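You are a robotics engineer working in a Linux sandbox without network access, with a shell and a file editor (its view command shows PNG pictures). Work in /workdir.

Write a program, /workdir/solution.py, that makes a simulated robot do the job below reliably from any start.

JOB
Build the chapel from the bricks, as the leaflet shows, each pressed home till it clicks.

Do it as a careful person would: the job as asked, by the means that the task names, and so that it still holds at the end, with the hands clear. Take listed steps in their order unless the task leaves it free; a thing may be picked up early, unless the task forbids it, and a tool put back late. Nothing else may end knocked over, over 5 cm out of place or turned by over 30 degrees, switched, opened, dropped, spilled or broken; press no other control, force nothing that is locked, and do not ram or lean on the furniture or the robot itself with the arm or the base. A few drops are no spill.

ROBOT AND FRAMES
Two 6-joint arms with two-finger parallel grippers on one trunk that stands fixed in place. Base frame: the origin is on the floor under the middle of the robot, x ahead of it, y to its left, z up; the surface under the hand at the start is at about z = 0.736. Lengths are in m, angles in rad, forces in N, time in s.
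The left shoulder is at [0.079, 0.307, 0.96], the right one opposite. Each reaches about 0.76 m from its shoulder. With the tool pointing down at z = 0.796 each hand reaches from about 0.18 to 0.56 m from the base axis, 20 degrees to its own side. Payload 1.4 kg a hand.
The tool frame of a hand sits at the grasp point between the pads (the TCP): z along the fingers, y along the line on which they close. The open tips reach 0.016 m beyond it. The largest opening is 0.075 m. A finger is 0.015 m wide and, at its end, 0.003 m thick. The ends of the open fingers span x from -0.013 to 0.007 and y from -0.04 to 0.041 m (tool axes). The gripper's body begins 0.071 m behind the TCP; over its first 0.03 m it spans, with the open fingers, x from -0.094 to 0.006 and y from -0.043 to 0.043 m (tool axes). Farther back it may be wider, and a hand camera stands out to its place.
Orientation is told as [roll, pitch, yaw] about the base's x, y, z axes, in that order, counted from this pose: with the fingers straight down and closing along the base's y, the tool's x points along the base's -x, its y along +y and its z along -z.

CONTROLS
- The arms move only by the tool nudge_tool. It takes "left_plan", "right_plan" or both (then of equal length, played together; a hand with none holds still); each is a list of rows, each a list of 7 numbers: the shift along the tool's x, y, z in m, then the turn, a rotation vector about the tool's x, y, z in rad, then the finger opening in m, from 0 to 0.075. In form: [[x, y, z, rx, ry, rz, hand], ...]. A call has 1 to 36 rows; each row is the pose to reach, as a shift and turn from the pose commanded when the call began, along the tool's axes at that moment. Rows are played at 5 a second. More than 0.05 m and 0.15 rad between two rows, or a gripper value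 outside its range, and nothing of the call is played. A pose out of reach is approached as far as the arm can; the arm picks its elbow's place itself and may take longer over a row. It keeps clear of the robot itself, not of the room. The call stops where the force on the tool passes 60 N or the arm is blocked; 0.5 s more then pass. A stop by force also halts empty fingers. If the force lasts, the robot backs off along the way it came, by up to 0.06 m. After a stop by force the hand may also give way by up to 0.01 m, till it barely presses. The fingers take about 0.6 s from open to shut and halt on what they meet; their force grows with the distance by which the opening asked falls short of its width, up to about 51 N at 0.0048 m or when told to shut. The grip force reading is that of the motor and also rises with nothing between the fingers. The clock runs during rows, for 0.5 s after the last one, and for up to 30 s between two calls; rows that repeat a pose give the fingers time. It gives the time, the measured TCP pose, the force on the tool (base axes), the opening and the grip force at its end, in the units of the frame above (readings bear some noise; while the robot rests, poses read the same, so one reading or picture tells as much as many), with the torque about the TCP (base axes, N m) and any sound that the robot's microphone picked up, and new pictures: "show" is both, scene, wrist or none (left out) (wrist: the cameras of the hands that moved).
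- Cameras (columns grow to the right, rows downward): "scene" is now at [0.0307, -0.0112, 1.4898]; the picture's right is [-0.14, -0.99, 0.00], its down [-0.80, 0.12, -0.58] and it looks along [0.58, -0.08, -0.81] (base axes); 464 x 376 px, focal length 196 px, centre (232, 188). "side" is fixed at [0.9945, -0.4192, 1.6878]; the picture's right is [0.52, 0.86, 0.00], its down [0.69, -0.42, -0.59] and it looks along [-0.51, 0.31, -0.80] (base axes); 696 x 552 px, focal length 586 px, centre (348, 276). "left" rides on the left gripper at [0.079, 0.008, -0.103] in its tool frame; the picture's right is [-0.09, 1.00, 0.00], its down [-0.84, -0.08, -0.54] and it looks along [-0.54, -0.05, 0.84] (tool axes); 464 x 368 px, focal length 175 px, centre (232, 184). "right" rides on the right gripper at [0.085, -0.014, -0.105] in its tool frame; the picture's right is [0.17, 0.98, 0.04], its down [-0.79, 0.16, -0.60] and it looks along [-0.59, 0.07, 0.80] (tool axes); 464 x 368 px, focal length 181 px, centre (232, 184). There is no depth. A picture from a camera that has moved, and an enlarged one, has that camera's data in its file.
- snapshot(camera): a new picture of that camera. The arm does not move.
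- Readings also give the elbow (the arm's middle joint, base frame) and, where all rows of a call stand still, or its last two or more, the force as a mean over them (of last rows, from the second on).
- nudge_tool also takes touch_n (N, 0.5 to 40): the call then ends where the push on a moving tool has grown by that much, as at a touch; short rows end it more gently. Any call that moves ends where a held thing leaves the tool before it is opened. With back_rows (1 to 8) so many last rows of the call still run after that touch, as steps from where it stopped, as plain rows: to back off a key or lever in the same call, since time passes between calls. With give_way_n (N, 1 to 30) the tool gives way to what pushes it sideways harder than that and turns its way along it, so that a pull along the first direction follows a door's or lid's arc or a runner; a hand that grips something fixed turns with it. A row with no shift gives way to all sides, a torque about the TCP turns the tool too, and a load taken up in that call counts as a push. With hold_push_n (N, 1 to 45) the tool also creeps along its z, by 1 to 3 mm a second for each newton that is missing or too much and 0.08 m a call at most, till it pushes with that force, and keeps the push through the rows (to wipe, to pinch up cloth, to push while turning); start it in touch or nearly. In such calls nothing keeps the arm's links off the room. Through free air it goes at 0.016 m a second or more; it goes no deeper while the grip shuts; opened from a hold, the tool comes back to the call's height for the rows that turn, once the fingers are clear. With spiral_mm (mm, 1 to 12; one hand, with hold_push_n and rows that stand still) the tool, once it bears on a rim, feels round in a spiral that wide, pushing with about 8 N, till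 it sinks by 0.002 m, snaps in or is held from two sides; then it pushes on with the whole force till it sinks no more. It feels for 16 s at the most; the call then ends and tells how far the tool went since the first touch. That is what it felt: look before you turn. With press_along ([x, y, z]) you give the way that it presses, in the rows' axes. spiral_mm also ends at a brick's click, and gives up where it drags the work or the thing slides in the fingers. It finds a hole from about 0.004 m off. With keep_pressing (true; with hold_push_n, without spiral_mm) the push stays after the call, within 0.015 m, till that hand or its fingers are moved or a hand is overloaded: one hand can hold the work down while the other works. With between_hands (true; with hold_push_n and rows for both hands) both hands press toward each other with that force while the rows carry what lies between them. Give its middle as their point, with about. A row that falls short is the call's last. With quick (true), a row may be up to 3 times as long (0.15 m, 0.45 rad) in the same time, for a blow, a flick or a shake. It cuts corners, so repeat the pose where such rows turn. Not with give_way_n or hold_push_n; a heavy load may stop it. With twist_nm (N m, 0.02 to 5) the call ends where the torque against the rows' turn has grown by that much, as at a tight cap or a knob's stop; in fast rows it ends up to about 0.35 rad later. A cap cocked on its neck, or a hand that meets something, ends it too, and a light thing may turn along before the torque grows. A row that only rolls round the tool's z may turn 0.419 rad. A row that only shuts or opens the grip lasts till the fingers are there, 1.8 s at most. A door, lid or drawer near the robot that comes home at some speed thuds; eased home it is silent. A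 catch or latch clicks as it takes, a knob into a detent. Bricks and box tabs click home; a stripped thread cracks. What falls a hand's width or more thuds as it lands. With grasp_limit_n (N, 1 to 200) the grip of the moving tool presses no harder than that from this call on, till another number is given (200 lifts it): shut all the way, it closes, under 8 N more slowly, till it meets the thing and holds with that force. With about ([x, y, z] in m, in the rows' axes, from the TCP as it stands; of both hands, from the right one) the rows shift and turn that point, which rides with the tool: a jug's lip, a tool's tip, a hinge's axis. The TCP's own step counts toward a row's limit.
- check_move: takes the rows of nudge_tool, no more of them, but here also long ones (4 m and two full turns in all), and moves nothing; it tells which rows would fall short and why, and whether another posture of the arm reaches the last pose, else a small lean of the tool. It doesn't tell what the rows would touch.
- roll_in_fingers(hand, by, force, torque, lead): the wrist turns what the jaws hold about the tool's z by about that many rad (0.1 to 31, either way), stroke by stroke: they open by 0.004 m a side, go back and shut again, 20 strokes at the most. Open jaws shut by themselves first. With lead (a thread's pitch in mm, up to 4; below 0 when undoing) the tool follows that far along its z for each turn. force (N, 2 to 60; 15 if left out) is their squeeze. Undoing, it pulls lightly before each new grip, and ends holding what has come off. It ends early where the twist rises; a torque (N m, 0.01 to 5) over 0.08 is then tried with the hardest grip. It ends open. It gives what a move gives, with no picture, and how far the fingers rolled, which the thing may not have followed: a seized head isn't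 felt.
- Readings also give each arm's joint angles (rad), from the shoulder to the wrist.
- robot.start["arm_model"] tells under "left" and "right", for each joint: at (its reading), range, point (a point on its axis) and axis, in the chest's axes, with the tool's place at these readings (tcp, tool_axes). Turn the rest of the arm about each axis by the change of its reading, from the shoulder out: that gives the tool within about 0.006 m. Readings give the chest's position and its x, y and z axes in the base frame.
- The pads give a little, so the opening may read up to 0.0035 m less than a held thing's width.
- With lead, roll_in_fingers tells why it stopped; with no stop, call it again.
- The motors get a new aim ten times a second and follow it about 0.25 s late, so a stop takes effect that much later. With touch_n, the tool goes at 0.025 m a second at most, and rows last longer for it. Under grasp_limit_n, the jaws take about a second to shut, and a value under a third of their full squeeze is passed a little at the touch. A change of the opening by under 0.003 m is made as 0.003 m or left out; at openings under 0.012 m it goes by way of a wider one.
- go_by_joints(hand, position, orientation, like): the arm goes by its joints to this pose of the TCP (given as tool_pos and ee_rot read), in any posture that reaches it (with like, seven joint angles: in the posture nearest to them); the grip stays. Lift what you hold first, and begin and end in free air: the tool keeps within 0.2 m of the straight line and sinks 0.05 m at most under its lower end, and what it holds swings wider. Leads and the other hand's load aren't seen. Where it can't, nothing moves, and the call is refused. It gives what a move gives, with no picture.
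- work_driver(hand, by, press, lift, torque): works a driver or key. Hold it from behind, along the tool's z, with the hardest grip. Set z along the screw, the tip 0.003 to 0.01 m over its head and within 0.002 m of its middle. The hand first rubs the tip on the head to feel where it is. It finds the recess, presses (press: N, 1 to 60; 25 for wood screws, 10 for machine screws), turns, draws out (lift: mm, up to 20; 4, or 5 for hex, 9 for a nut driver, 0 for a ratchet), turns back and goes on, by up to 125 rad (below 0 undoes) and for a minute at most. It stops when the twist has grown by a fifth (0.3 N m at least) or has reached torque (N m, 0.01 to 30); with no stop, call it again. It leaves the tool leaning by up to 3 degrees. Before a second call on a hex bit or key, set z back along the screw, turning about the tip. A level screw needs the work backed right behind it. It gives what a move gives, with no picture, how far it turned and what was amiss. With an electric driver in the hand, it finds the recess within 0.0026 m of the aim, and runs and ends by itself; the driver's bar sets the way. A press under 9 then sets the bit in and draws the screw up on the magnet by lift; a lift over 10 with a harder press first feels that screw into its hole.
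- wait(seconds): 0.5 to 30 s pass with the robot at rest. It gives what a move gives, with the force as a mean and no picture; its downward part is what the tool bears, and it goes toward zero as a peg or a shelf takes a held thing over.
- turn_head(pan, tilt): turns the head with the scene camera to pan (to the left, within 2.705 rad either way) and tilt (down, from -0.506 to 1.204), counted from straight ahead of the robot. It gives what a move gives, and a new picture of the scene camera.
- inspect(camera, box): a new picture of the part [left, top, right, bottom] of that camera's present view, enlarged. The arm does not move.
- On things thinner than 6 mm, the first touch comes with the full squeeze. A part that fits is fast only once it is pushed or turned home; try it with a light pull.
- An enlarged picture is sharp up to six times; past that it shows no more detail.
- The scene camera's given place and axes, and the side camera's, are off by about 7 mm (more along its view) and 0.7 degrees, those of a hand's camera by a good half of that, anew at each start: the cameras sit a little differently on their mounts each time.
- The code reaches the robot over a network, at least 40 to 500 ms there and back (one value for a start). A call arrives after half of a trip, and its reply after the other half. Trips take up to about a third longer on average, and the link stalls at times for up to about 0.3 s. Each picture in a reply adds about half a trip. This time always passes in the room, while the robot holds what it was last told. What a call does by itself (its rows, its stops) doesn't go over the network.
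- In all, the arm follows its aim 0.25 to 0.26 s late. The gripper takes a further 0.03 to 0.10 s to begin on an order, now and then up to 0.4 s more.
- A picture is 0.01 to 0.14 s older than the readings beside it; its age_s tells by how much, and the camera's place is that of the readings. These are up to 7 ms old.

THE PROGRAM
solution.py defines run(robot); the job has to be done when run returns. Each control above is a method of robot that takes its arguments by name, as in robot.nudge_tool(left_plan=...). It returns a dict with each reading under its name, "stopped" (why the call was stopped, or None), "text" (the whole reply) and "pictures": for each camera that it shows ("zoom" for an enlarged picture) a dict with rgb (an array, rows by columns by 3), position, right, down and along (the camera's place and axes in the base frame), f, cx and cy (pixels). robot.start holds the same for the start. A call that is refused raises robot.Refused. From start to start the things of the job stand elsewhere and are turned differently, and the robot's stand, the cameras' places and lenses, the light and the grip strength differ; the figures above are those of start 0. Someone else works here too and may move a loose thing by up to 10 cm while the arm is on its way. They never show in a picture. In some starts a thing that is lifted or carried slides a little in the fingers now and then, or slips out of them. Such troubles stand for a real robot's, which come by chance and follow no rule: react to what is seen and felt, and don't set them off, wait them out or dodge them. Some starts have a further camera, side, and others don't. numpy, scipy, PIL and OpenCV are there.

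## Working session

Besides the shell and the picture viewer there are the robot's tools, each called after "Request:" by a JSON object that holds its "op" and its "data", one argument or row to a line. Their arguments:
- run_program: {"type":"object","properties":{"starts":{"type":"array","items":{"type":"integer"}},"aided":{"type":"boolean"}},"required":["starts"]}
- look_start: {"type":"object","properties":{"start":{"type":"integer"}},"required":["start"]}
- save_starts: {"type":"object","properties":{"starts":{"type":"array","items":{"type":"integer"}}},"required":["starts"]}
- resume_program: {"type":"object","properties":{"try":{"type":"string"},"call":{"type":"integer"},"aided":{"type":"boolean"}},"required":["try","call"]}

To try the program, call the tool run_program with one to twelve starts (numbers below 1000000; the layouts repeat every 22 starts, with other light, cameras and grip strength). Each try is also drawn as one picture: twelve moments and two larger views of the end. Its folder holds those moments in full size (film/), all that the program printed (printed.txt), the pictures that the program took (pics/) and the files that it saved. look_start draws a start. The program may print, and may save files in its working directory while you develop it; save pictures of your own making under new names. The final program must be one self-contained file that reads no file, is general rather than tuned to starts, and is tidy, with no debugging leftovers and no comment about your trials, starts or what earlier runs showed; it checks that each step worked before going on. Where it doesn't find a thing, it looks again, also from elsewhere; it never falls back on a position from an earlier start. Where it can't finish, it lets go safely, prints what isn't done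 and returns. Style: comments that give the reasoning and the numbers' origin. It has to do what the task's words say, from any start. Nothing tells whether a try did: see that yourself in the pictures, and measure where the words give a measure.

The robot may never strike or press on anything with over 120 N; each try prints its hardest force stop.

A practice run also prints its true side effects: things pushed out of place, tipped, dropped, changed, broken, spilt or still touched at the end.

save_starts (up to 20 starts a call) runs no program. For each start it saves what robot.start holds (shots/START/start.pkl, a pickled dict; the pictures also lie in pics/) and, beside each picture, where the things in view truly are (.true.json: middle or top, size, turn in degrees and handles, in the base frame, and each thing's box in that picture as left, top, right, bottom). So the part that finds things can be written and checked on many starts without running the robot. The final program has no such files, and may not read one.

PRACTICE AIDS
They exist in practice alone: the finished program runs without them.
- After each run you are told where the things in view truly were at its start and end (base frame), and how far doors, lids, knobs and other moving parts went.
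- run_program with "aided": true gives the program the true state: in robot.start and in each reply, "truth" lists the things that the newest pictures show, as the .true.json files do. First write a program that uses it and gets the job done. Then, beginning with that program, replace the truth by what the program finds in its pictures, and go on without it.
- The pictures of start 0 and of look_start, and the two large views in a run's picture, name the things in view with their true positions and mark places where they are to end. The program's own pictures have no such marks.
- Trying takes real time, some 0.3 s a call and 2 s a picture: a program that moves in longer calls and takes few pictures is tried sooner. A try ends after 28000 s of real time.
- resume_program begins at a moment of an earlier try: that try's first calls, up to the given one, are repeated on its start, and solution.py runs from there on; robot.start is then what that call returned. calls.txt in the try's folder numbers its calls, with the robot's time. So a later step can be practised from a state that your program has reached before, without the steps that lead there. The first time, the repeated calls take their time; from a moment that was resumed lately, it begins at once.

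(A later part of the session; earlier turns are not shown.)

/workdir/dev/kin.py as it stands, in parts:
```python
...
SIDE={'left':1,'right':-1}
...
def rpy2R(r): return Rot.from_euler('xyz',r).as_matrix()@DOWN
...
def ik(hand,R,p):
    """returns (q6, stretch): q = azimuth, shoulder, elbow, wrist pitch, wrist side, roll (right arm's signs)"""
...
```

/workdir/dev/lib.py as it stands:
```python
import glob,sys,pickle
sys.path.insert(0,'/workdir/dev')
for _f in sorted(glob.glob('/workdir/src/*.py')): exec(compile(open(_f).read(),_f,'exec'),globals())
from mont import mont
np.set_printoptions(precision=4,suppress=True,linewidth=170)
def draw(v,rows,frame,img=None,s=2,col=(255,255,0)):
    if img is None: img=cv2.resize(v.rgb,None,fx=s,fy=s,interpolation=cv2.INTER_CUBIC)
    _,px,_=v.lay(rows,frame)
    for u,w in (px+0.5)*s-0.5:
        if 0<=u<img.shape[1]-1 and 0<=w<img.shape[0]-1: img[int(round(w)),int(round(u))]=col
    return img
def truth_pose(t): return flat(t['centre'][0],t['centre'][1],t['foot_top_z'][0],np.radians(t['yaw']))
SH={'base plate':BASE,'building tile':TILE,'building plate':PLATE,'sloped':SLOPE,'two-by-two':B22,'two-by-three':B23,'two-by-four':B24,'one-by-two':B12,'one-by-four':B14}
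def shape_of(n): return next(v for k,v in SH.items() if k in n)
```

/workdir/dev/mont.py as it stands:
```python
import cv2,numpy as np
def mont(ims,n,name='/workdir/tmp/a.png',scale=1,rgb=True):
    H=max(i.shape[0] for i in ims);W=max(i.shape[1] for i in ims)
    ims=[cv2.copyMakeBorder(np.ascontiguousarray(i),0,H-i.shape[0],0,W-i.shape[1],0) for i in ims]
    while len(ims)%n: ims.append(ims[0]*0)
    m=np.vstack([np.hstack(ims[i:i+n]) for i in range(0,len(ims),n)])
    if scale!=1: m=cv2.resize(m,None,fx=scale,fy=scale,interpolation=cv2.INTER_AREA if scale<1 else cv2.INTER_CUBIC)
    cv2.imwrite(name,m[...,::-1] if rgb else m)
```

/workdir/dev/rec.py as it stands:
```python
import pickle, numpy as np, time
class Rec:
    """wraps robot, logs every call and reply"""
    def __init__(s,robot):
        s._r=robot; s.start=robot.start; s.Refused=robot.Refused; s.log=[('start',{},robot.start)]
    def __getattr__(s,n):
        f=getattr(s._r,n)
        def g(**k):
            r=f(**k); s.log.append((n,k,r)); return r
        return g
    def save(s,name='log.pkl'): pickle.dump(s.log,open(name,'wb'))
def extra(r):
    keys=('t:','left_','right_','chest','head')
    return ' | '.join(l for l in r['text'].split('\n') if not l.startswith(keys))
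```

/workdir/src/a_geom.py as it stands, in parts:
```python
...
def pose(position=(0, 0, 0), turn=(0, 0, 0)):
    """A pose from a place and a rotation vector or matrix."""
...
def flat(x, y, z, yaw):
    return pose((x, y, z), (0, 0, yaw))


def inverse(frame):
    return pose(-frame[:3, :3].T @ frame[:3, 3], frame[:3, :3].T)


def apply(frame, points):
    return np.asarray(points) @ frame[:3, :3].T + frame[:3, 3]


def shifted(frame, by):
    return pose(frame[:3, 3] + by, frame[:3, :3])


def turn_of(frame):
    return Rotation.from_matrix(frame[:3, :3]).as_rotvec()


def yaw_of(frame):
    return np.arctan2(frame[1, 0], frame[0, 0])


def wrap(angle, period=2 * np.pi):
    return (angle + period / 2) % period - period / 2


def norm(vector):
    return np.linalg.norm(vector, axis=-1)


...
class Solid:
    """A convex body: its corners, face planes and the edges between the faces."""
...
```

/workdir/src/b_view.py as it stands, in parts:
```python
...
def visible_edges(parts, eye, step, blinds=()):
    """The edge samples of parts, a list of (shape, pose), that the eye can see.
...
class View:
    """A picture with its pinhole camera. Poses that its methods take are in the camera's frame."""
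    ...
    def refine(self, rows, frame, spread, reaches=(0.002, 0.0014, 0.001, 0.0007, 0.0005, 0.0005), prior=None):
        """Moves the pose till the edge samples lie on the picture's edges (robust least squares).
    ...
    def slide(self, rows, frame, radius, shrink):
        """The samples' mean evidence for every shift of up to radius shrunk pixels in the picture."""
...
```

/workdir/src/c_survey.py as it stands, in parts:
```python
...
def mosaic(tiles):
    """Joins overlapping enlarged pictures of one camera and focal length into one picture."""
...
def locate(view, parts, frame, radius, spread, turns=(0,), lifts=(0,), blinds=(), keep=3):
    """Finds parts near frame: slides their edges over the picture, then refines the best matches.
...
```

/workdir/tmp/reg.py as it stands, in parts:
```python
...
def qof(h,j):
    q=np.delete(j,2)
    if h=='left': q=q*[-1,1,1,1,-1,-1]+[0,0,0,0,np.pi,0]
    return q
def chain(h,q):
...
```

```bash
cd /workdir; cat > tmp/k2.py <<'EOF'
import sys; sys.path.insert(0,'dev'); sys.path.insert(0,'tmp')
from reg import *
for d in sorted(glob.glob('runs/007*')):
    log=pickle.load(open(d+'/log.pkl','rb'))
    for h in SIDE:
        L=[];TT=[]
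        for i,(n,k,r) in enumerate(log):
            if n=='wait' and log[i-1][0]=='go_by_joints' and log[i-1][1]['hand']==h:
                c=log[i-1][1]; qc=ik(h,rpy2R(c['orientation']),np.array(c['position']))[0]; q=qof(h,r[h+'_joint angles'])
                F,fr=chain(h,q); J=np.array([np.r_[np.cross(a,F[:3,3]-p),a] for p,a in fr])
                L.append(q-qc); TT.append(J@np.r_[r[h+'_wrist_force'],r[h+'_torque']])
        L=np.array(L);TT=np.array(TT)
        print(d,h,[ '%.1f (%.2f, %.2f)'%(*np.polyfit(L[:,j],TT[:,j],1),np.std(TT[:,j]-np.polyval(np.polyfit(L[:,j],TT[:,j],1),L[:,j]))) for j in range(6)])
print(log[20][2]['text'] if 'text' in log[20][2] else '')
print([r['text'] for n,k,r in log if n=='wait'][3])
EOF
python3 tmp/k2.py
```

```text
runs/007_start10 left ['20.4 (-0.02, 0.23)', '-15.2 (0.18, 0.22)', '48.0 (0.12, 0.29)', '-11.3 (0.19, 0.68)', '1.7 (0.01, 0.09)', '0.6 (-0.00, 0.09)']
runs/007_start10 right ['4.6 (-0.02, 0.28)', '-12.9 (0.19, 0.31)', '43.1 (-0.07, 0.36)', '-23.8 (0.07, 0.56)', '1.0 (0.01, 0.10)', '3.6 (-0.02, 0.09)']
runs/007_start15 left ['15.4 (0.07, 0.23)', '-14.0 (0.19, 0.28)', '45.8 (0.06, 0.37)', '-11.1 (0.21, 0.70)', '1.1 (-0.02, 0.08)', '1.1 (0.01, 0.09)']
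runs/007_start15 right ['2.3 (-0.02, 0.20)', '-14.4 (0.12, 0.30)', '46.5 (0.05, 0.36)', '-17.2 (0.16, 0.58)', '0.4 (0.01, 0.07)', '3.3 (-0.01, 0.09)']
runs/007_start9 left ['21.3 (-0.00, 0.24)', '-11.5 (0.12, 0.34)', '40.4 (0.04, 0.34)', '-19.6 (0.14, 0.52)', '2.0 (0.01, 0.10)', '2.7 (-0.01, 0.09)']
runs/007_start9 right ['12.7 (0.02, 0.18)', '-9.3 (0.14, 0.17)', '46.5 (-0.05, 0.30)', '-8.4 (0.08, 0.56)', '1.0 (-0.01, 0.08)', '2.2 (0.00, 0.07)']
t: 22.1
left_tool_pos: [0.3331, -0.0509, 0.8853]
left_ee_rot: [-0.026, -0.327, -0.191]
left_wrist_force: [-2.1, 2.8, -0.1]
left_mean force: [-1.91, 2.58, -0.47]
left_torque: [-0.07, 0.0, -0.06]
left_width: 0.0749
left_finger_force: 0.1
left_joint angles: [0.92, 0.59, 0.0, 1.424, 0.862, 1.766, 0.698]
left_elbow: [0.161, 0.1668, 1.1791]
right_tool_pos: [0.1182, -0.5703, 1.0003]
right_ee_rot: [-0.007, -0.017, -1.337]
right_wrist_force: [-0.8, 2.2, -1.6]
right_mean force: [-0.52, 1.9, -1.12]
right_torque: [-0.05, -0.02, 0.02]
right_width: 0.0749
right_finger_force: 0.0
right_joint angles: [-1.353, 0.169, 0.0, 1.559, 1.396, 1.576, -0.016]
right_elbow: [0.074, -0.363, 1.22]
chest position: [0.0001, 0.0001, 0.96]
chest axes: [[1.0, 0.0, 0.0], [0.0, 1.0, 0.0], [0.0, 0.0, 1.0]]
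head pan, tilt: [0.0, 0.951]
t: 25.7
left_tool_pos: [0.4636, 0.0301, 0.8649]
left_ee_rot: [0.023, -0.284, -1.138]
left_wrist_force: [-2.9, 2.4, -0.8]
left_mean force: [-3.08, 2.39, -0.62]
left_torque: [-0.01, -0.08, 0.04]
left_width: 0.0749
left_finger_force: 0.0
left_joint angles: [0.592, 0.81, 0.0, 1.134, 0.942, 1.443, -0.527]
left_elbow: [0.2352, 0.1819, 1.1421]
right_tool_pos: [0.1181, -0.5703, 1.0003]
right_ee_rot: [-0.007, -0.017, -1.337]
right_wrist_force: [0.4, 1.5, -1.0]
right_mean force: [-0.47, 2.15, -1.13]
right_torque: [-0.03, 0.0, 0.0]
right_width: 0.0749
right_finger_force: 0.0
right_joint angles: [-1.353, 0.169, 0.0, 1.559, 1.396, 1.576, -0.016]
right_elbow: [0.074, -0.363, 1.22]
chest position: [0.0001, 0.0001, 0.96]
chest axes: [[1.0, 0.0, 0.0], [0.0, 1.0, 0.0], [0.0, 0.0, 1.0]]
head pan, tilt: [0.0, 0.951]
```

```bash
cd /workdir; cat > tmp/st2.py <<'EOF'
import sys,json; sys.path.insert(0,'dev')
from lib import *
for s in range(22):
    f=glob.glob(f'shots/{s}/pics/*scene*.true.json'); T=json.load(open(f[0]))
    T=T if isinstance(T,list) else T.get('things',T)
    P=np.array([t['centre'][:2] for t in T]); r=np.array([norm(P-[.06,.3]),norm(P-[.06,-.3])])
    b=r[:,0].argmin()
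    print(s,P[0].round(2),round(T[0]['yaw']),'r',r[:,0].round(2),'n>0.52',(r[:,1:].min(0)>.52).sum(),'n>0.66',(r[:,1:].min(0)>.66).sum(),'builder n>.52',(r[b,1:]>.52).sum(),'min',r[:,1:].min().round(2),'gap',norm(P[1:]-P[0]).min().round(3))
EOF
python3 tmp/st2.py
```

```text
0 [ 0.57 -0.08] -28 r [0.63 0.56] n>0.52 4 n>0.66 0 builder n>.52 6 min 0.2 gap 0.088
1 [ 0.51 -0.04] -104 r [0.56 0.52] n>0.52 4 n>0.66 0 builder n>.52 8 min 0.19 gap 0.155
2 [0.42 0.02] 93 r [0.46 0.48] n>0.52 5 n>0.66 0 builder n>.52 10 min 0.25 gap 0.144
3 [ 0.5  -0.15] 100 r [0.63 0.47] n>0.52 6 n>0.66 1 builder n>.52 10 min 0.26 gap 0.104
4 [0.38 0.17] 162 r [0.34 0.57] n>0.52 9 n>0.66 1 builder n>.52 10 min 0.26 gap 0.107
5 [ 0.46 -0.06] 164 r [0.54 0.47] n>0.52 4 n>0.66 1 builder n>.52 8 min 0.3 gap 0.092
6 [ 0.32 -0.06] -136 r [0.44 0.36] n>0.52 5 n>0.66 0 builder n>.52 10 min 0.18 gap 0.145
7 [0.5 0.1] 74 r [0.48 0.59] n>0.52 6 n>0.66 0 builder n>.52 8 min 0.23 gap 0.116
8 [ 0.54 -0.14] 99 r [0.65 0.5 ] n>0.52 6 n>0.66 2 builder n>.52 9 min 0.21 gap 0.122
9 [ 0.35 -0.05] -143 r [0.45 0.38] n>0.52 4 n>0.66 1 builder n>.52 6 min 0.22 gap 0.116
10 [ 0.46 -0.04] 95 r [0.52 0.47] n>0.52 5 n>0.66 0 builder n>.52 10 min 0.23 gap 0.129
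11 [ 0.62 -0.02] 116 r [0.65 0.63] n>0.52 7 n>0.66 2 builder n>.52 9 min 0.29 gap 0.177
12 [0.5  0.02] 141 r [0.53 0.55] n>0.52 6 n>0.66 1 builder n>.52 9 min 0.28 gap 0.129
13 [0.61 0.06] -177 r [0.6  0.65] n>0.52 5 n>0.66 0 builder n>.52 10 min 0.19 gap 0.111
14 [ 0.29 -0.14] 148 r [0.5  0.28] n>0.52 5 n>0.66 0 builder n>.52 7 min 0.22 gap 0.097
15 [ 0.46 -0.04] 66 r [0.53 0.48] n>0.52 7 n>0.66 0 builder n>.52 9 min 0.24 gap 0.08
16 [ 0.34 -0.07] -118 r [0.47 0.37] n>0.52 6 n>0.66 1 builder n>.52 7 min 0.29 gap 0.145
17 [ 0.44 -0.09] -100 r [0.54 0.44] n>0.52 7 n>0.66 1 builder n>.52 10 min 0.29 gap 0.135
18 [ 0.59 -0.12] 163 r [0.68 0.56] n>0.52 1 n>0.66 0 builder n>.52 3 min 0.23 gap 0.131
19 [ 0.52 -0.16] -28 r [0.65 0.48] n>0.52 4 n>0.66 0 builder n>.52 7 min 0.2 gap 0.129
20 [ 0.45 -0.03] 74 r [0.51 0.48] n>0.52 7 n>0.66 1 builder n>.52 8 min 0.24 gap 0.141
21 [ 0.46 -0.05] 116 r [0.54 0.47] n>0.52 5 n>0.66 0 builder n>.52 8 min 0.21 gap 0.135
```

```bash
cd /workdir; cat > src/d_arm.py <<'EOF'


# ---------------------------------------------------------------- the arms

# The links as robot.start["arm_model"] gives them. Both arms are counted here with the right one's signs.
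SIDES = {'left': 1, 'right': -1}
SHOULDER, SHOULDER_OUT = np.array([0.06, 0.3, 0.96]), 0.02
UPPER_ARM, FOREARM, WRIST_LINK = 0.264, np.array([-0.06, 0, 0.245]), 0.074
WRIST_TO_TCP = np.array([0.044, 0, 0.1663])
JOINT_LOW = np.array([-2.58, -1.54, 0.035, -1.536, 0.035, -2.06])
JOINT_HIGH = np.array([2.58, 2.06, 3.05, 1.536, 3.107, 2.06])
FINGERS_DOWN = np.diag([-1.0, 1.0, -1.0])
# Leaning the hand by this much puts the grasp point under the wrist, so a press does not bend the wrist.
UPRIGHT = np.arctan2(WRIST_TO_TCP[0], WRIST_TO_TCP[2])
WIDEST = 0.075


def chain(side, joints):
    """The tool's pose at these joint angles, and each joint's axis as a point and a direction."""
    turn, shoulder, elbow, pitch, sway, roll = joints
    links = (((SHOULDER[0], side * SHOULDER[1], SHOULDER[2]), (0, 0, 1), turn),
             ((SHOULDER_OUT, 0, 0), (0, 1, 0), shoulder),
             ((0, 0, UPPER_ARM), (0, 1, 0), elbow),
             (FOREARM, (0, 1, 0), pitch - np.pi),
             ((0, 0, -WRIST_LINK), (-1, 0, 0), sway - np.pi / 2),
             ((0, 0, 0), (0, 0, -1), roll))
    frame, axes = np.eye(4), []
    for place, axis, angle in links:
        frame = frame @ pose(place, np.multiply(axis, angle))
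        axes.append((frame[:3, 3], frame[:3, :3] @ axis))
    return frame @ pose(turn=FINGERS_DOWN) @ pose(WRIST_TO_TCP), axes


def solve(side, tool):
    """The joint angles for a tool pose, and how much farther the arm could stretch (below 0: too far)."""
    wrist = apply(tool, -WRIST_TO_TCP) - SHOULDER * (1, side, 1)
    turn = np.arctan2(wrist[1], wrist[0])
    hand = flat(0, 0, 0, -turn)[:3, :3] @ tool[:3, :3] @ FINGERS_DOWN
    pitch = np.arctan2(hand[0, 2], hand[2, 2])
    out = np.hypot(wrist[0], wrist[1]) - SHOULDER_OUT + WRIST_LINK * np.sin(pitch)
    up = wrist[2] + WRIST_LINK * np.cos(pitch)
    fore = norm(FOREARM)
    bend = np.arccos(np.clip((out ** 2 + up ** 2 - UPPER_ARM ** 2 - fore ** 2) / (2 * UPPER_ARM * fore), -1, 1))
    shoulder = np.arctan2(out, up) - np.arctan2(fore * np.sin(bend), UPPER_ARM + fore * np.cos(bend))
    elbow = bend - np.arctan2(FOREARM[0], FOREARM[2])
    joints = (turn, shoulder, elbow, pitch - shoulder - elbow + np.pi,
              np.pi / 2 + np.arcsin(np.clip(hand[1, 2], -1, 1)), -np.arctan2(hand[1, 0], hand[1, 1]))
    return np.array(joints), UPPER_ARM + fore - np.hypot(out, up)


def jacobian(axes, point):
    """How a point that rides with the tool shifts and turns, per joint."""
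    return np.array([np.concatenate([np.cross(axis, point - at), axis]) for at, axis in axes]).T


# A finger's outline as the hand's camera shows it, in tool axes with y counted from the pad: from the
# root of the slanted far edge round the tip to the root of the straight near edge.
FINGER_OUTLINE = np.array([(-35.8, 0, -30), (-16.6, 0, 1.6), (-1.6, 0, 17.6), (5.5, 1.7, 16), (6, 2.8, 14.5),
                           (5.9, 7.6, -12.2), (6, 12.8, -25)]) / 1000
FINGER_BODY = np.array([(0, 0, 16), (6, 0, 16), (6, 3, 16), (0, 3, 16), (-16.6, 0, 1.6), (-54, 0, -60),
                        (6, 0, -60), (6, 27, -60), (-54, 27, -60)]) / 1000
FINGERS = {side: Solid(FINGER_BODY * (1, side, 1)) for side in (-1, 1)}
TIP = np.array([0.003, 0, 0.016])   # midway between the fingers' very ends


def finger_edges(opening):
    """Edge samples of both fingers' outlines; the fingers are darker than anything behind them."""
    rows = []
    for side in (-1, 1):
        corners = (FINGER_OUTLINE + (0, opening / 2, 0)) * (1, side, 1)
        for a, b in zip(corners, corners[1:]):
            count = max(3, int(norm(b - a) / 0.001))
            rows += [(*(a + (b - a) * (k + 0.5) / count), *(b - a) / norm(b - a), -side, 1) for k in range(count)]
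    return np.array(rows)


class Arm:
    """One arm: where its tool truly is, what its camera sees, and moves that allow for the joints' friction."""

    # Friction keeps each joint this far (rad) behind its aim; refined from the readings as the arm works.
    USUAL_LAG = np.array([0.007, 0.025, 0.021, 0.018, 0.015, 0.016])
    # A joint has to run at least this far for its lag to be the same every time.
    RUN_UP = np.array([0.006, 0.010, 0.010, 0.012, 0.012, 0.012])

    def __init__(self, robot, name):
        self.robot, self.name, self.side = robot, name, SIDES[name]
        self.error = np.zeros(9)   # the six joints' zero errors and the shoulder's shift
        self.sightings = []
        self.lags = {way: self.USUAL_LAG.copy() for way in (-1, 1)}
        self.way = np.ones(6)
        self.aim = None            # the joint angles last commanded; None after a call that ended early
        self.opening = WIDEST
        self.note(robot.start)
        self.lens = robot.start['pictures'][name]
        self.mount = inverse(chain(self.side, self.joints)[0]) @ View(self.lens).frame

    def note(self, reply):
        self.reply = reply
        turn = Rotation.from_euler('xyz', reply[self.name + '_ee_rot']).as_matrix() @ FINGERS_DOWN
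        self.joints = solve(self.side, pose(reply[self.name + '_tool_pos'], turn))[0]
        self.width = reply[self.name + '_width']
        return reply

    def tool_at(self, joints):
        return shifted(chain(self.side, joints + self.error[:6])[0], self.error[6:])

    @property
    def tool(self):
        return self.tool_at(self.joints)

    @property
    def camera(self):
        return self.tool @ self.mount

    def joints_for(self, tool):
        return solve(self.side, shifted(tool, -self.error[6:]))[0] - self.error[:6]

    def reaches(self, tool, spare=0.004):
        """Whether the pose is in reach, with room in every joint for the lag and the run-up."""
        joints, slack = solve(self.side, shifted(tool, -self.error[6:]))
        joints = joints - self.error[:6]
        return slack > spare and joints[2] > 0.38 and (joints > JOINT_LOW + 0.08).all() and (joints < JOINT_HIGH - 0.08).all()

    # ------------------------------------------------------------ seeing

    def look(self, point, reach):
        """An enlarged picture that shows at least reach on every side of a point in the room."""
        lens, point = self.lens, apply(inverse(self.camera), point)
        size = np.array(lens['rgb'].shape[1::-1], float)
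        depth = max(point[2], 0.03)
        half = size / 2 * np.clip(reach / depth * lens['f'] / (size[1] / 2), 1 / 5.5, 1)
        middle = np.clip(lens['f'] * point[:2] / depth + (lens['cx'], lens['cy']), half, size - half)
        box = np.concatenate([middle - half, middle + half]).tolist()
        return View(self.robot.inspect(camera=self.name, box=box)['pictures']['zoom'])

    def blinds(self, opening=None):
        """The fingers as things that hide others, in the camera's frame."""
        half = (self.width if opening is None else opening) / 2
        return [(FINGERS[side], inverse(self.mount) @ pose((0, side * half, 0)), 0.001) for side in (-1, 1)]

    def find_own_fingers(self):
        """Fits the open fingers' outline, which tells how the camera truly sits on its bracket."""
        view, rows = self.look(self.tool[:3, 3], 0.046), finger_edges(self.width)
        told, tries = inverse(self.mount), []
        for lift in (-0.006, 0, 0.006):
            frame = shifted(told, lift * told[:3, 3] / norm(told[:3, 3]))
            scores = view.slide(rows, frame, 30, 2)
            shift = np.array(np.unravel_index(scores.argmax(), scores.shape))[::-1] - 30
            frame = shifted(frame, np.append(shift * 2 * frame[2, 3] / view.f, 0))
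            frame = view.refine(rows, frame, [0.004] * 3 + [0.007] * 3, prior=told)
            tries.append((view.quality(rows, frame), frame))
        quality, frame = max(tries, key=lambda attempt: attempt[0])
        if quality > 0.75:
            self.mount = inverse(frame)
        return quality > 0.75

    def learn(self, seen, known, doubt):
        """Refits the arm's errors to one more sighting: a pose in the camera's frame that is known in the room.

        doubt holds the uncertainty of the known pose: three shifts and three turns, in the room's axes.
        """
        self.sightings.append((self.joints, self.mount @ seen, known, np.array(doubt)))
        usual = np.array([0.02, 0.025, 0.025, 0.04, 0.04, 0.05, 0.02, 0.02, 0.015])
        for _ in range(3):
            matrix, vector = np.diag(usual ** -2), -self.error / usual ** 2
            for joints, relative, truth, spread in self.sightings[-60:]:
                tool, axes = chain(self.side, joints + self.error[:6])
                placed = tool @ relative
                miss = np.concatenate([truth[:3, 3] - placed[:3, 3] - self.error[6:], turn_of(truth @ inverse(placed))])
                rates = np.hstack([jacobian(axes, placed[:3, 3]), np.eye(6, 3)])
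                weight = spread ** -2 / (1 + (miss / spread / 4) ** 2)
                matrix, vector = matrix + rates.T @ (rates * weight[:, None]), vector + rates.T @ (weight * miss)
            self.error = self.error + np.linalg.solve(matrix, vector)

    # ------------------------------------------------------------ moving

    def jump(self, joints):
        """Commands an absolute pose, after which the aim is known again."""
        tool = chain(self.side, joints)[0]
        angles = Rotation.from_matrix(tool[:3, :3] @ FINGERS_DOWN).as_euler('xyz')
        self.note(self.robot.go_by_joints(hand=self.name, position=tool[:3, 3].tolist(), orientation=angles.tolist()))
        self.aim = None if self.reply['stopped'] else np.array(joints, float)

    def play(self, path, opening=None, **options):
        """Commands a path of joint angles, one row each or more where a step is too long for a row."""
        if self.aim is None:
            self.jump(self.joints)
        if opening is not None:
            self.opening = float(np.clip(opening, 0, WIDEST))
        steps = [(self.aim, chain(self.side, self.aim)[0])]
        for joints in path:
            start, count = steps[-1][0], 1
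            while True:
                between = [start + (joints - start) * (k + 1) / count for k in range(count)]
                frames = [steps[-1][1]] + [chain(self.side, angles)[0] for angles in between]
                moves = [inverse(a) @ b for a, b in zip(frames, frames[1:])]
                excess = max(max(norm(move[:3, 3]) / 0.047, norm(turn_of(move)) / 0.13) for move in moves)
                if excess <= 1:
                    break
                count = max(count + 1, int(count * excess))
            steps += zip(between, frames[1:])
        while len(steps) > 1:
            rows, back = [], inverse(steps[0][1])
            for _, frame in steps[1:37]:
                turn = turn_of(back @ frame)
                if norm(turn) > 1.6:   # beyond this, rotation vectors differ by more than the turns between them
                    break
                rows.append([*(back @ frame)[:3, 3].tolist(), *turn.tolist(), self.opening])
            steps = steps[len(rows):]
            self.note(self.robot.nudge_tool(**{self.name + '_plan': rows}, **options))
            self.aim = steps[0][0]
            if self.reply['stopped']:
                self.aim = None
                break
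        return self.reply

    def lag(self, way):
        return way * np.where(way > 0, self.lags[1], self.lags[-1])

    def ease_onto(self, tool, back, opening=None, before=()):
        """Comes to a pose from the offset back, with every joint running steadily one way.

        The joints then trail their aims by the same angles each time, which are added to the aims.
        That repeats to about half a millimetre, where small corrections in place would stick and jump.
        """
        end = self.joints_for(tool)
        run = end - self.joints_for(shifted(tool, back))
        self.way = np.where(np.abs(run) > 0.003, np.sign(run), self.way)
        start = end - self.way * np.maximum(np.abs(run), self.RUN_UP)
        path = [*before, *[start + self.lag(-self.way)] * 2]
        path += [end + (start - end) * share + self.lag(self.way) for share in (0.9, 0.65, 0.42, 0.24, 0.11, 0.03, 0, 0)]
        self.play(path, opening)
        if self.aim is not None:
            trailing = np.clip((self.aim - self.joints) * self.way, -0.01, 0.05)
            for way, lags in self.lags.items():
                lags += 0.6 * (trailing - lags) * (self.way == way)
        return self.reply

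    def carry_on(self, shift, turn=(0, 0, 0), rows=3, **options):
        """Continues the last approach by a short shift; each joint keeps the lag that it has."""
        tool = self.tool
        step = self.joints_for(pose(tool[:3, 3] + shift, pose(turn=turn)[:3, :3] @ tool[:3, :3])) - self.joints
        return self.play([self.aim + step * min(1, (k + 1) / rows) for k in range(rows + 1)], **options)

    def grip(self, opening, rows=1, **options):
        if self.aim is None:
            self.jump(self.joints)
        return self.play([self.aim] * rows, opening, **options)

    def wait(self, seconds=0.5):
        return self.note(self.robot.wait(seconds=seconds))
EOF
cat > dev/exp1.py <<'EOF'
def hand_pose(tip,heading,lean=UPRIGHT):
    return pose(tip,(0,0,heading))@pose(turn=(0,-lean,0))@pose(turn=FINGERS_DOWN)@pose(-TIP)
def survey(robot):
    c=robot.turn_head(pan=0,tilt=0.95)['pictures']['scene']; k=c['f']/1000
    tiles=[robot.inspect(camera='scene',box=[232+(u-232)*k,188+(v-188)*k,232+(u+232)*k,188+(v+188)*k])['pictures']['zoom'] for v in (-55,313) for u in (-684,-228,228,684)]
    return mosaic(tiles)
N=[0]
def shot(view,items,tag):
    img=None
    for parts,F,bl in items:
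        back=inverse(F); rows=visible_edges(parts,back[:3,3],0.0012,[(s,back@o,m) for s,o,m in bl]); img=draw(view,rows,F,img)
    N[0]+=1; cv2.imwrite(f'd{N[0]:03d}_{tag}.jpg',img[...,::-1])
def draw(v,rows,frame,img=None,s=2,col=(255,255,0)):
    if img is None: img=cv2.resize(v.rgb,None,fx=s,fy=s,interpolation=cv2.INTER_CUBIC)
    _,px,_=v.lay(rows,frame)
    for u,w in (px+0.5)*s-0.5:
        if 0<=u<img.shape[1]-1 and 0<=w<img.shape[0]-1: img[int(round(w)),int(round(u))]=col
    return img
def best_heading(arm,tip,yaw,period):
    hs=[yaw+k*period for k in range(int(round(2*np.pi/period)))]
    return min(hs,key=lambda h:abs(arm.joints_for(hand_pose(tip,h))[5]))
def route(arm,tool,high):
    now=arm.tool
    up=lambda T:shifted(T,UP*max(0,high-T[2,3]))
    return [arm.joints_for(up(now)),arm.joints_for(up(tool))]
def wide_locate(view,parts,F,radius,bl,tilts=((0,0),)):
    best=(F,0)
    for t in tilts:
        G,q=locate(view,parts,F@pose(turn=(*t,0)),radius,(.02,.02,.02,.1,.1,.1),turns=np.radians([-6,-3,0,3,6]),lifts=(-.01,0,.01),blinds=bl)
        if q>best[1]: best=(G,q)
        if q>0.85: break
    for _ in range(3):
        old=best
        for dx,dy in ((1,0),(-1,0),(0,1),(0,-1)):
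            G,q=locate(view,parts,old[0]@pose((dx*PITCH,dy*PITCH,0)),0.002,(.02,.02,.02,.1,.1,.1),blinds=bl,keep=1)
            if q>best[1]: best=(G,q)
        if best is old: break
    return best
def six(F): return np.r_[F[:3,3]*1000,np.degrees(turn_of(F))].round(1)
def truth_pose(t): return flat(t['centre'][0],t['centre'][1],t['foot_top_z'][0],np.radians(t['yaw']))
def go(robot):
    np.set_printoptions(precision=1,suppress=True,linewidth=170)
    TR=robot.start['truth']; plate=truth_pose(TR[0]); Z=plate[2,3]
    arm=Arm(robot,'right' if plate[1,3]<0 else 'left')
    parts=[(BASE,np.eye(4))]
    az=np.arctan2(plate[1,3]-.3*arm.side,plate[0,3]-.06)
    arm.jump(arm.joints_for(hand_pose(plate[:3,3]+UP*.13,az)))
    arm.wait(1)
    print('fingers',arm.find_own_fingers())
    for dh in (0,1,-1):
        arm.play([arm.joints_for(hand_pose(plate[:3,3]+UP*.11,az+dh))]*3)
        v=arm.look(plate[:3,3],.1); F,q=wide_locate(v,parts,inverse(arm.camera)@plate,.045,arm.blinds(),((0,0),(.05,0),(-.05,0),(0,.05),(0,-.05)))
        print('plate',round(q,2),six(inverse(plate)@arm.camera@F)); shot(v,[(parts,F,arm.blinds())],'plate')
        arm.learn(F,plate,[.004,.004,.002,.006,.006,.01]); print(arm.error*1000)
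    SH={'two-by-two brick':B22,'two-by-three brick':B23,'two-by-four brick':B24}
    cands=[(sh,t) for t in TR for k,sh in SH.items() if k in t['name'] and 0.22<norm(np.array(t['centre'][:2])-[.06,.3*arm.side])<.5]
    for n,(shape,t) in enumerate(cands[:4]):
        P=truth_pose(t); one=[(shape,np.eye(4))]; print('==',t['name'])
        h=best_heading(arm,P[:3,3],yaw_of(P),min(shape.period,np.pi)); P=flat(*P[:3,3],h)
        T=hand_pose(P[:3,3]+UP*.05,h)
        arm.play(route(arm,T,Z+.1)+[arm.joints_for(T)]*3,WIDEST)
        v=arm.look(P[:3,3],.05); F,q=wide_locate(v,one,inverse(arm.camera)@P,.02,arm.blinds()); print('brick',round(q,2),six(inverse(P)@arm.camera@F))
        arm.learn(F,P,[.004,.004,.002,.02,.02,.02]); P=arm.camera@F; P=flat(*P[:3,3],yaw_of(P))
        for k in range(2):
            T=hand_pose(P[:3,3]+UP*.008,yaw_of(P)); arm.ease_onto(T,UP*.015,0.046,before=[arm.joints_for(shifted(T,UP*.03))] if k==0 else ())
            v=arm.look(P[:3,3]+UP*.01,.04); F,q=locate(v,one,inverse(arm.camera)@P,.005,(.005,)*3+(.05,)*3,blinds=arm.blinds())
            P=arm.camera@F; print(' at grip',round(q,2),six(inverse(P)@arm.tool@inverse(hand_pose(UP*.008,0))),'miss',six(inverse(T)@arm.tool)); P=flat(*P[:3,3],yaw_of(P))
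        r=arm.grip(0); print(' shut',arm.width,r[arm.name+'_finger_force'],extra(r))
        held0=F
        arm.play([arm.joints_for(shifted(arm.tool,UP*.06))]*2)
        v=arm.look(arm.tool[:3,3],.04); H,q=locate(v,one,held0,.005,(.005,)*3+(.08,)*3,blinds=arm.blinds(0.032)); print(' held',round(q,2),six(inverse(held0)@H),six(arm.mount@H@pose(turn=FINGERS_DOWN))); shot(v,[(one,H,arm.blinds(.032))],'held')
        cols={B22:2,B23:3,B24:4}[shape]
        slot=flat((cols/2-4.0 if n%2==0 else 5-cols/2)*PITCH,(2 if n<2 else -2)*PITCH*1.0,THIN,0)
        hh=best_heading(arm,(plate@slot)[:3,3],yaw_of(plate),np.pi)
        if abs(wrap(hh-yaw_of(plate)))>1: slot=slot@flat(0,0,0,np.pi)
        off=pose(([0,0,0],[.001,0,0],[0,.002,0],[.002,.002,0])[n])
        want=lambda lift:plate@slot@off@pose(UP*lift)@inverse(arm.mount@H)
        for k in range(4):
            T=want(.007 if k else .015); arm.ease_onto(T,UP*.01,before=route(arm,T,Z+.08) if k==0 else ())
            v=arm.look(arm.tool[:3,3],.05); H,qh=locate(v,one,H,.003,(.003,)*3+(.05,)*3,blinds=arm.blinds(.032),keep=1)
            bl=arm.blinds(.032)+[(shape,H,.001)]
            F,q=locate(v,parts,inverse(arm.camera)@plate,.007,(.005,)*3+(.05,)*3,blinds=bl); plate=arm.camera@F
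            print(' hover',round(qh,2),round(q,2),six(inverse(F@slot)@H),'miss',six(inverse(T)@arm.tool))
        shot(v,[(one,H,arm.blinds(.032)),(parts,F,bl)],'hover')
        for k in range(14):
            r=arm.carry_on(-UP*(.002 if k<5 else .005),rows=2)
            v=arm.look(arm.tool[:3,3],.05); H,qh=locate(v,one,H,.003,(.003,)*3+(.05,)*3,blinds=arm.blinds(.032),keep=1)
            F,q=locate(v,parts,inverse(arm.camera)@plate,.004,(.005,)*3+(.05,)*3,blinds=arm.blinds(.032)+[(shape,H,.001)],keep=1); plate=arm.camera@F
            print('  down',round(qh,2),round(q,2),six(inverse(F@slot)@H),np.array(r[arm.name+'_wrist_force']),((arm.joints-arm.aim)*1000).round(),extra(r)[:150])
            if r['stopped'] or 'click' in r['text']: break
        shot(v,[(one,H,arm.blinds(.032)),(parts,F,bl)],'down')
        arm.play([arm.joints]*2); arm.grip(0.04); arm.play([arm.joints_for(shifted(arm.tool,UP*.05))]*2)
        parts.append((shape,slot))
EOF
cat > solution.py <<'EOF'
import glob, sys
sys.path.insert(0,'/workdir/dev')
from rec import *
for _f in sorted(glob.glob('/workdir/src/*.py'))+['/workdir/dev/exp1.py']: exec(compile(open(_f).read(),_f,'exec'),globals())
def run(robot):
    robot=Rec(robot)
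    try: go(robot)
    finally: robot.save()
EOF
```

```text
(no output)
```

Request:
{"op": "run_program", "data": {
  "starts": [9],
  "aided": true
}}

```text
start 9: the program ran to its end; ended at 279 s after 206 calls; force stops 0; side effects: none; picture: runs/010_start9/film.png
truly, at the start (base frame, m): green base plate middle [0.348, -0.049, 0.738], turned -143.0 degrees; beige two-by-two building tile middle [0.487, -0.59, 0.736], turned 22.0 degrees; brown two-by-two brick middle [0.379, -0.338, 0.744], turned -71.0 degrees; grey two-by-three brick middle [0.205, -0.486, 0.744], turned 105.0 degrees; grey two-by-three brick middle [0.515, -0.32, 0.744], turned -63.0 degrees; blue two-by-three brick middle [0.601, -0.212, 0.744], turned 157.0 degrees; brown two-by-two brick middle [0.264, -0.384, 0.744], turned 81.0 degrees; purple two-by-three brick middle [0.463, 0.018, 0.744], turned 2.0 degrees; white two-by-four brick middle [0.34, -0.447, 0.744], turned 64.0 degrees; white two-by-four brick middle [0.437, -0.123, 0.744], turned 91.0 degrees; red two-by-three sloped brick middle [0.668, 0.009, 0.744], turned -71.0 degrees; white two-by-two brick middle [0.509, 0.308, 0.744], turned -172.0 degrees; red two-by-three sloped brick middle [0.517, -0.166, 0.744], turned -137.0 degrees; light blue two-by-two brick middle [0.57, 0.055, 0.744], turned -92.0 degrees; red two-by-two building plate middle [0.545, -0.512, 0.738], turned 109.0 degrees; yellow one-by-two brick middle [0.362, 0.248, 0.744], turned -18.0 degrees
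truly, at the end (base frame, m): green base plate middle [0.361, -0.039, 0.738], turned -143.0 degrees; beige two-by-two building tile middle [0.487, -0.59, 0.736], turned 22.0 degrees; brown two-by-two brick middle [0.419, -0.035, 0.751], turned -53.0 degrees; grey two-by-three brick middle [0.205, -0.486, 0.744], turned 105.0 degrees; grey two-by-three brick middle [0.515, -0.32, 0.744], turned -63.0 degrees; blue two-by-three brick middle [0.601, -0.212, 0.744], turned 157.0 degrees; brown two-by-two brick middle [0.264, -0.384, 0.744], turned 81.0 degrees; purple two-by-three brick middle [0.463, 0.018, 0.744], turned 2.0 degrees; white two-by-four brick middle [0.34, -0.447, 0.744], turned 64.0 degrees; white two-by-four brick middle [0.437, -0.123, 0.744], turned 91.0 degrees; red two-by-three sloped brick middle [0.668, 0.009, 0.744], turned -71.0 degrees; white two-by-two brick middle [0.509, 0.308, 0.744], turned -172.0 degrees; red two-by-three sloped brick middle [0.517, -0.166, 0.744], turned -137.0 degrees; light blue two-by-two brick middle [0.57, 0.055, 0.744], turned -92.0 degrees; red two-by-two building plate middle [0.545, -0.512, 0.738], turned 109.0 degrees; yellow one-by-two brick middle [0.362, 0.248, 0.744], turned -18.0 degrees
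7 43.2 -2.5 -5.  -1.3] miss [ -7.2   7.4 -34.9   1.7  -1.8  -1.5]
  down 0.28 0.85 [ 8.6  2.4 38.2 -3.4 -9.8 -2.6] [ 0.2 -0.1  0.9] [  22. -177.    6.  139.   37.  -47.] right joints allow a turn about the tool's z of: [2.094, -2.094]
  down 0.28 0.85 [ 11.4   3.   35.5  -3.4 -11.4  -3. ] [0.  0.8 0. ] [  23. -178.    6.  140.   37.  -46.] right joints allow a turn about the tool's z of: [2.094, -2.094]
  down 0.29 0.86 [ 15.3   4.   32.6  -2.6 -14.   -4.3] [-0.5  0.2  1.8] [  22. -178.    7.  139.   37.  -46.] right joints allow a turn about the tool's z of: [2.094, -2.094]
  down 0.29 0.86 [ 18.4   4.5  29.   -3.5 -14.5  -3.9] [ 0.3 -0.8  1. ] [  23. -179.    7.  139.   38.  -46.] right joints allow a turn about the tool's z of: [2.094, -2.094]
  down 0.28 0.87 [ 19.8   5.1  26.8  -3.1 -14.7  -4.8] [-0.1  0.3  0.9] [  22. -181.    9.  140.   37.  -46.] right joints allow a turn about the tool's z of: [2.094, -2.094]
  down 0.29 0.88 [ 23.6   6.1  22.5  -3.  -15.9  -5.7] [-0.9  0.3  0.8] [  22. -182.    9.  142.   37.  -47.] right joints allow a turn about the tool's z of: [2.094, -2.094]
  down 0.36 0.88 [ 14.7   1.1  22.2  -2.4 -11.   -3.2] [-0.3  0.8  1.2] [  22. -184.   14.  141.   38.  -46.] right joints allow a turn about the tool's z of: [2.094, -2.094]
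  down 0.42 0.88 [ 13.6  -0.6  16.3  -8.4 -11.4  -5. ] [0.2 0.2 1.2] [  20. -183.   12.  141.   38.  -46.] right joints allow a turn about the tool's z of: [2.094, -2.094]
  down 0.41 0.88 [ 18.5   0.7  10.4  -8.2 -11.7  -5.4] [ 0.  -0.3  0.9] [  20. -187.   17.  140.   38.  -46.] right joints allow a turn about the tool's z of: [2.094, -2.094]
  down 0.39 0.88 [ 17.6   2.4   2.5  -9.3 -11.8  -8. ] [-0.6  0.9  1.4] [  20. -190.   21.  139.   38.  -46.] right joints allow a turn about the tool's z of: [2.094, -2.094]
  down 0.4 0.88 [ 19.1   2.2  -3.3 -10.4 -17.3 -11. ] [-0.3  0.1  2. ] [  21. -190.   23.  139.   38.  -45.] right joints allow a turn about the tool's z of: [2.094, -2.094]
  down 0.41 0.87 [ 13.6  -1.9  -3.5  -8.5 -20.8 -10.3] [-0.8  0.1  0.7] [  19. -189.   25.  137.   38.  -45.] right joints allow a turn about the tool's z of: [2.094, -2.094]
  down 0.55 0.87 [ 13.9  -5.1 -13.5 -15.4 -17.7 -10.3] [ 0.1 -0.2  1.5] [  18. -191.   28.  135.   38.  -45.] right joints allow a turn about the tool's z of: [2.094, -2.094]
  down 0.64 0.86 [ 15.9  -1.3 -21.3 -13.9 -25.6  -6.9] [0.2 0.  0.7] [  18. -194.   31.  135.   38.  -46.] right joints allow a turn about the tool's z of: [2.269, -2.094]
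```

```bash
cd /workdir; sed 's/right joints allow a turn about the tool.s z of: \[[-0-9., ]*\]//' runs/010_start9/printed.txt | cut -c1-170 | head -70; ls runs/010_start9
```

```text
fingers True
plate 0.95 [ -3.5 -10.    2.6  -2.2   1.4  -2. ]
[  4.    6.2   4.6  15.8  26.9 -37.5   4.1   3.1   1.2]
plate 0.95 [ 0.2 -1.1 -0.2 -0.2 -0.   0. ]
[  5.3   6.1   4.6  15.8  29.2 -36.2   4.5   2.8   1.3]
plate 0.96 [-0.3  0.5 -0.1 -0.   0.2  0.1]
[  2.4   6.3   4.7  16.5  28.8 -38.9   3.8   4.    1.4]
== brown two-by-two brick
brick 0.98 [-2.9  0.5 -2.8 -0.3  0.6 -0.3]
 at grip 0.96 [-5.   2.6 -3.6  1.4  0.2  0.5] miss [ 5.4  3.   1.9 -0.6  0.8  0.1]
 at grip 0.96 [-2.8  1.  -1.   1.  -0.2 -0. ] miss [ 2.6  0.7  0.2 -0.2  0.4  0.1]
 shut 0.0307 56.8 
 held 0.96 [-0.   0.9  0.3  0.4 -0.3  0.3] [ 2.1 -0.1 23.2  0.6 14.8 -0.4]
 hover 0.95 0.9 [-1.1 -3.5 16.2  0.3 -0.5 -0.1] miss [ 0.8 -0.2 -0.9 -0.1  0.   0.1]
 hover 0.95 0.91 [ 0.7 -0.4  8.   0.2 -0.   0.2] miss [-1.  -0.1 -0.9 -0.2 -0.2 -0.1]
 hover 0.95 0.9 [ 1.1 -0.2  8.  -0.1 -0.2 -0.1] miss [-1.2 -0.1 -0.9  0.2 -0.1  0.1]
 hover 0.95 0.91 [ 0.8  0.8  8.   0.3 -0.1  0. ] miss [-0.6  0.5 -0.5 -0.3 -0.1  0. ]
  down 0.95 0.92 [-0.3  0.4  4.8 -0.5  0.1 -0.1] [ 0.9 -0.3  1.2] [ -6. -25. -12.  23. -13. -15.] 
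  down 0.95 0.91 [-0.1  0.4  4.1 -0.5  0.1 -0. ] [-1.  -0.7  1.3] [ -5. -27. -14.  26. -10. -14.] 
  down 0.95 0.91 [-0.1  0.4  4.1 -0.4 -0.3 -0.1] [-0.3 -0.4  2.6] [ -5. -32. -14.  26. -11. -14.] 
  down 0.95 0.92 [ 0.   0.4  4.  -0.4 -0.6 -0.2] [-0.2 -0.8  3.3] [ -6. -34. -18.  29. -13. -15.] 
  down 0.95 0.92 [-0.   0.5  4.  -0.4 -0.7 -0.2] [ 0.2 -0.4  3.7] [ -5. -39. -18.  31. -11. -15.] 
  down 0.94 0.93 [-0.1  0.5  3.9 -0.4 -1.2 -0.3] [-0.6 -1.6  6.5] [ -5. -48. -22.  36. -11. -14.] 
  down 0.94 0.93 [-0.   0.4  3.9 -0.5 -1.4 -0.5] [-0.8 -1.   8.5] [ -5. -59. -24.  45. -12. -16.] 
  down 0.93 0.92 [-0.   0.4  3.9 -0.5 -1.4 -0.5] [-1.3 -2.1 11.1] [ -5. -69. -27.  59. -12. -16.] 
  down 0.94 0.92 [-0.   0.4  3.9 -0.5 -2.  -0.5] [-2.7 -1.8 15.2] [ -5. -80. -29.  60. -11. -15.] 
  down 0.94 0.92 [ 0.1  0.4  3.9 -0.5 -2.9 -0.6] [-2.4 -1.5 16. ] [ -5. -89. -34.  63. -12. -15.] 
  down 0.94 0.92 [ 0.2  0.4  4.  -0.4 -3.5 -0.6] [-3.1 -3.2 18.4] [ -4. -99. -36.  66. -11. -14.] 
  down 0.96 0.93 [ 1.2  0.   0.  -0.1 -2.2  0.2] [-1.4 -2.6 18.2] [  -4. -100.  -38.   60.  -11.  -15.] 
  down 0.96 0.93 [ 1.1 -0.   0.  -0.2 -2.   0.1] [-2.2 -3.2 21. ] [  -4. -110.  -41.   73.  -11.  -14.] 
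  down 0.96 0.93 [ 1.1  0.  -0.  -0.1 -2.   0.1] [-3.3 -3.3 22.8] [  -4. -120.  -44.   86.  -11.  -14.] 
== grey two-by-three brick
brick 0.92 [ 3.1 -6.8  1.9 -1.6 -0.8 -0.8]
 at grip 0.91 [10.8  3.6 29.3  2.2 -0.8  0.4] miss [-16.6   4.6 -26.2  -1.1  -1.1  -0.3]
 at grip 0.9 [ 1.7 -1.5 27.1  2.9  0.8  1.2] miss [ -8.4  -0.7 -25.7  -1.6   0.2  -0.8]
 shut 0.0 29.4 
 held 0.05 [ 2.6  1.  -0.9  1.4 -0.  -1.1] [11.   1.  51.1  1.7 14.   2. ]
 hover 0.54 0.67 [-19.8   1.1  30.5  -1.4  -0.5  -0. ] miss [ 14.8   1.9 -26.9   2.8   0.2  -1.7]
 hover 0.58 0.73 [ 0.8  0.6 32.6 -1.6 -3.6  0.2] miss [  0.6   1.8 -29.7   1.3  -1.7  -1. ]
 hover 0.58 0.75 [ 2.4  0.1 34.4 -0.7 -3.5  0.1] miss [ -3.5   0.3 -31.1   1.5  -2.3  -1. ]
 hover 0.6 0.79 [ 7.3  0.3 36.4 -0.8  1.1  0.3] miss [ -5.7   1.1 -32.8   1.   -2.9  -0.2]
  down 0.6 0.78 [ 7.6  0.3 35.6 -0.8  0.7  0.3] [-0.3  0.8  0.8] [  18. -160.   14.  100.   22.  -34.] 
  down 0.57 0.76 [ 3.8  0.2 34.3 -0.9 -0.8  0.3] [0.  0.7 1.2] [  17. -165.   16.  103.   23.  -34.] 
  down 0.57 0.76 [ 4.6  0.2 33.3 -0.8 -1.5  0.2] [-0.4  0.2  1.2] [  19. -162.   14.  103.   23.  -35.] 
  down 0.58 0.74 [ 4.3  0.2 32.6 -0.9 -1.2  0.2] [0.  0.6 1.7] [  17. -163.   17.   99.   23.  -34.] 
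  down 0.58 0.73 [ 4.8  0.2 31.7 -0.7 -1.8  0. ] [0.  0.7 1. ] [  18. -163.   18.  101.   23.  -34.] 
  down 0.57 0.72 [ 4.5  0.1 30.9 -0.7 -1.4  0.1] [0.1 0.1 1.2] [  18. -164.   19.   99.   23.  -34.] 
  down 0.56 0.71 [ 3.7  0.2 29.4 -0.9 -0.2  0.1] [0.5 0.1 1.8] [  18. -166.   19.  102.   23.  -33.] 
  down 0.56 0.69 [ 4.3  0.5 26.9 -1.1 -0.4  0.1] [-0.7 -0.1  2. ] [  18. -168.   24.   99.   23.  -34.] 
  down 0.54 0.7 [ 5.2  1.1 25.4  0.9  0.1  0.3] [0.5 0.6 0.9] [  18. -168.   24.  100.   23.  -34.] 
  down 0.5 0.68 [ 1.1  0.7 24.2 -0.6  0.6  0.2] [ 0.1 -0.2  0.5] [  18. -168.   25.   99.   23.  -33.] 
  down 0.5 0.68 [ 5.6  0.8 18.3  0.6  2.9  0.1] [-1.7  0.5  0.3] [  18. -169.   29.   96.   23.  -33.] 
  down 0.56 0.66 [ 8.   0.2  8.1 -0.9 -0.3 -0.1] [-0.7 -0.4  1.1] [  18. -171.   31.   94.   23.  -34.] 
  down 0.52 0.62 [ 4.7  0.1  4.6 -0.5 -0.5 -0.1] [-0.3  0.1  0.4] [  18. -172.   35.   94.   23.  -33.] 
  down 0.52 0.62 [11.7  0.1 -3.  -0.6 -3.7 -0. ] [-0.4  0.3  0.8] [  18. -174.   36.   93.   23.  -33.] 
== grey two-by-three brick
brick 0.94 [ 3.1  1.5 -1.4 -0.3 -0.6 -0. ]
 at grip 0.92 [ 8.1 12.1 45.6  4.4 -1.1  0.4] miss [-17.3  10.4 -41.6  -4.   -1.8   0.6]
 at grip 0.93 [ 8.3 12.7 44.6  4.6 -1.2  0.2] miss [-17.9  11.2 -41.4  -4.1  -1.8   0.8]
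 shut 0.0 43.3 
 held 0.07 [-5.8  4.1 -0.8 -2.5 -0.  -0.1] [ 30.9 -12.2  62.7   7.1  16.   -0.6]
 hover 0.09 0.0 [ 2.3  1.4 48.7 -1.  -2.9 -1.6] miss [ -7.4   9.  -33.5   1.2  -3.   -0.6]
 hover 0.12 0.0 [-1.9  2.1 41.7 -1.7 -4.6 -2.2] miss [ -9.    5.9 -34.4   1.1  -3.2  -1. ]
 hover 0.1 0.0 [ 2.8 -0.5 42.5 -0.3 -2.6 -2.2] miss [ -7.8   7.1 -34.7   1.3  -3.   -1.2]
 hover 0.16 0.0 [ 2.4  0.8 42.3  0.1 -2.8 -1.4] miss [ -8.7   3.1 -34.2   1.1  -2.9  -0.7]
  down 0.16 0.0 [ 1.6  1.6 40.9  0.8 -2.6 -2.2] [0.1 0.8 1.9] [  17. -147.   31.   75.   33.  -38.] 
  down 0.11 0.0 [-0.   1.3 37.   0.6 -3.7 -1.5] [0.2 0.1 1.3] [  17. -150.   39.   70.   33.  -38.] 
  down 0.17 0.0 [ 1.3  1.5 34.6  0.2 -2.9 -1.9] [-0.1 -0.4  1.2] [  17. -150.   37.   72.   33.  -37.] 
  down 0.16 0.0 [ 2.4  1.5 33.4  0.8 -3.9 -2.3] [0.5 0.  0.6] [  17. -150.   36.   73.   33.  -38.] 
  down 0.19 0.0 [ 0.   1.4 27.8  4.2 -1.  -1.9] [ 1.  -0.5  0. ] [  17. -152.   41.   71.   33.  -37.] 
calls.txt
d001_plate.jpg
d002_plate.jpg
d003_plate.jpg
d004_held.jpg
d005_hover.jpg
d006_down.jpg
d007_held.jpg
d008_hover.jpg
d009_down.jpg
d010_held.jpg
d011_hover.jpg
d012_down.jpg
d013_held.jpg
d014_hover.jpg
d015_down.jpg
film
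film.png
log.pkl
pics
printed.txt
solution.py
```

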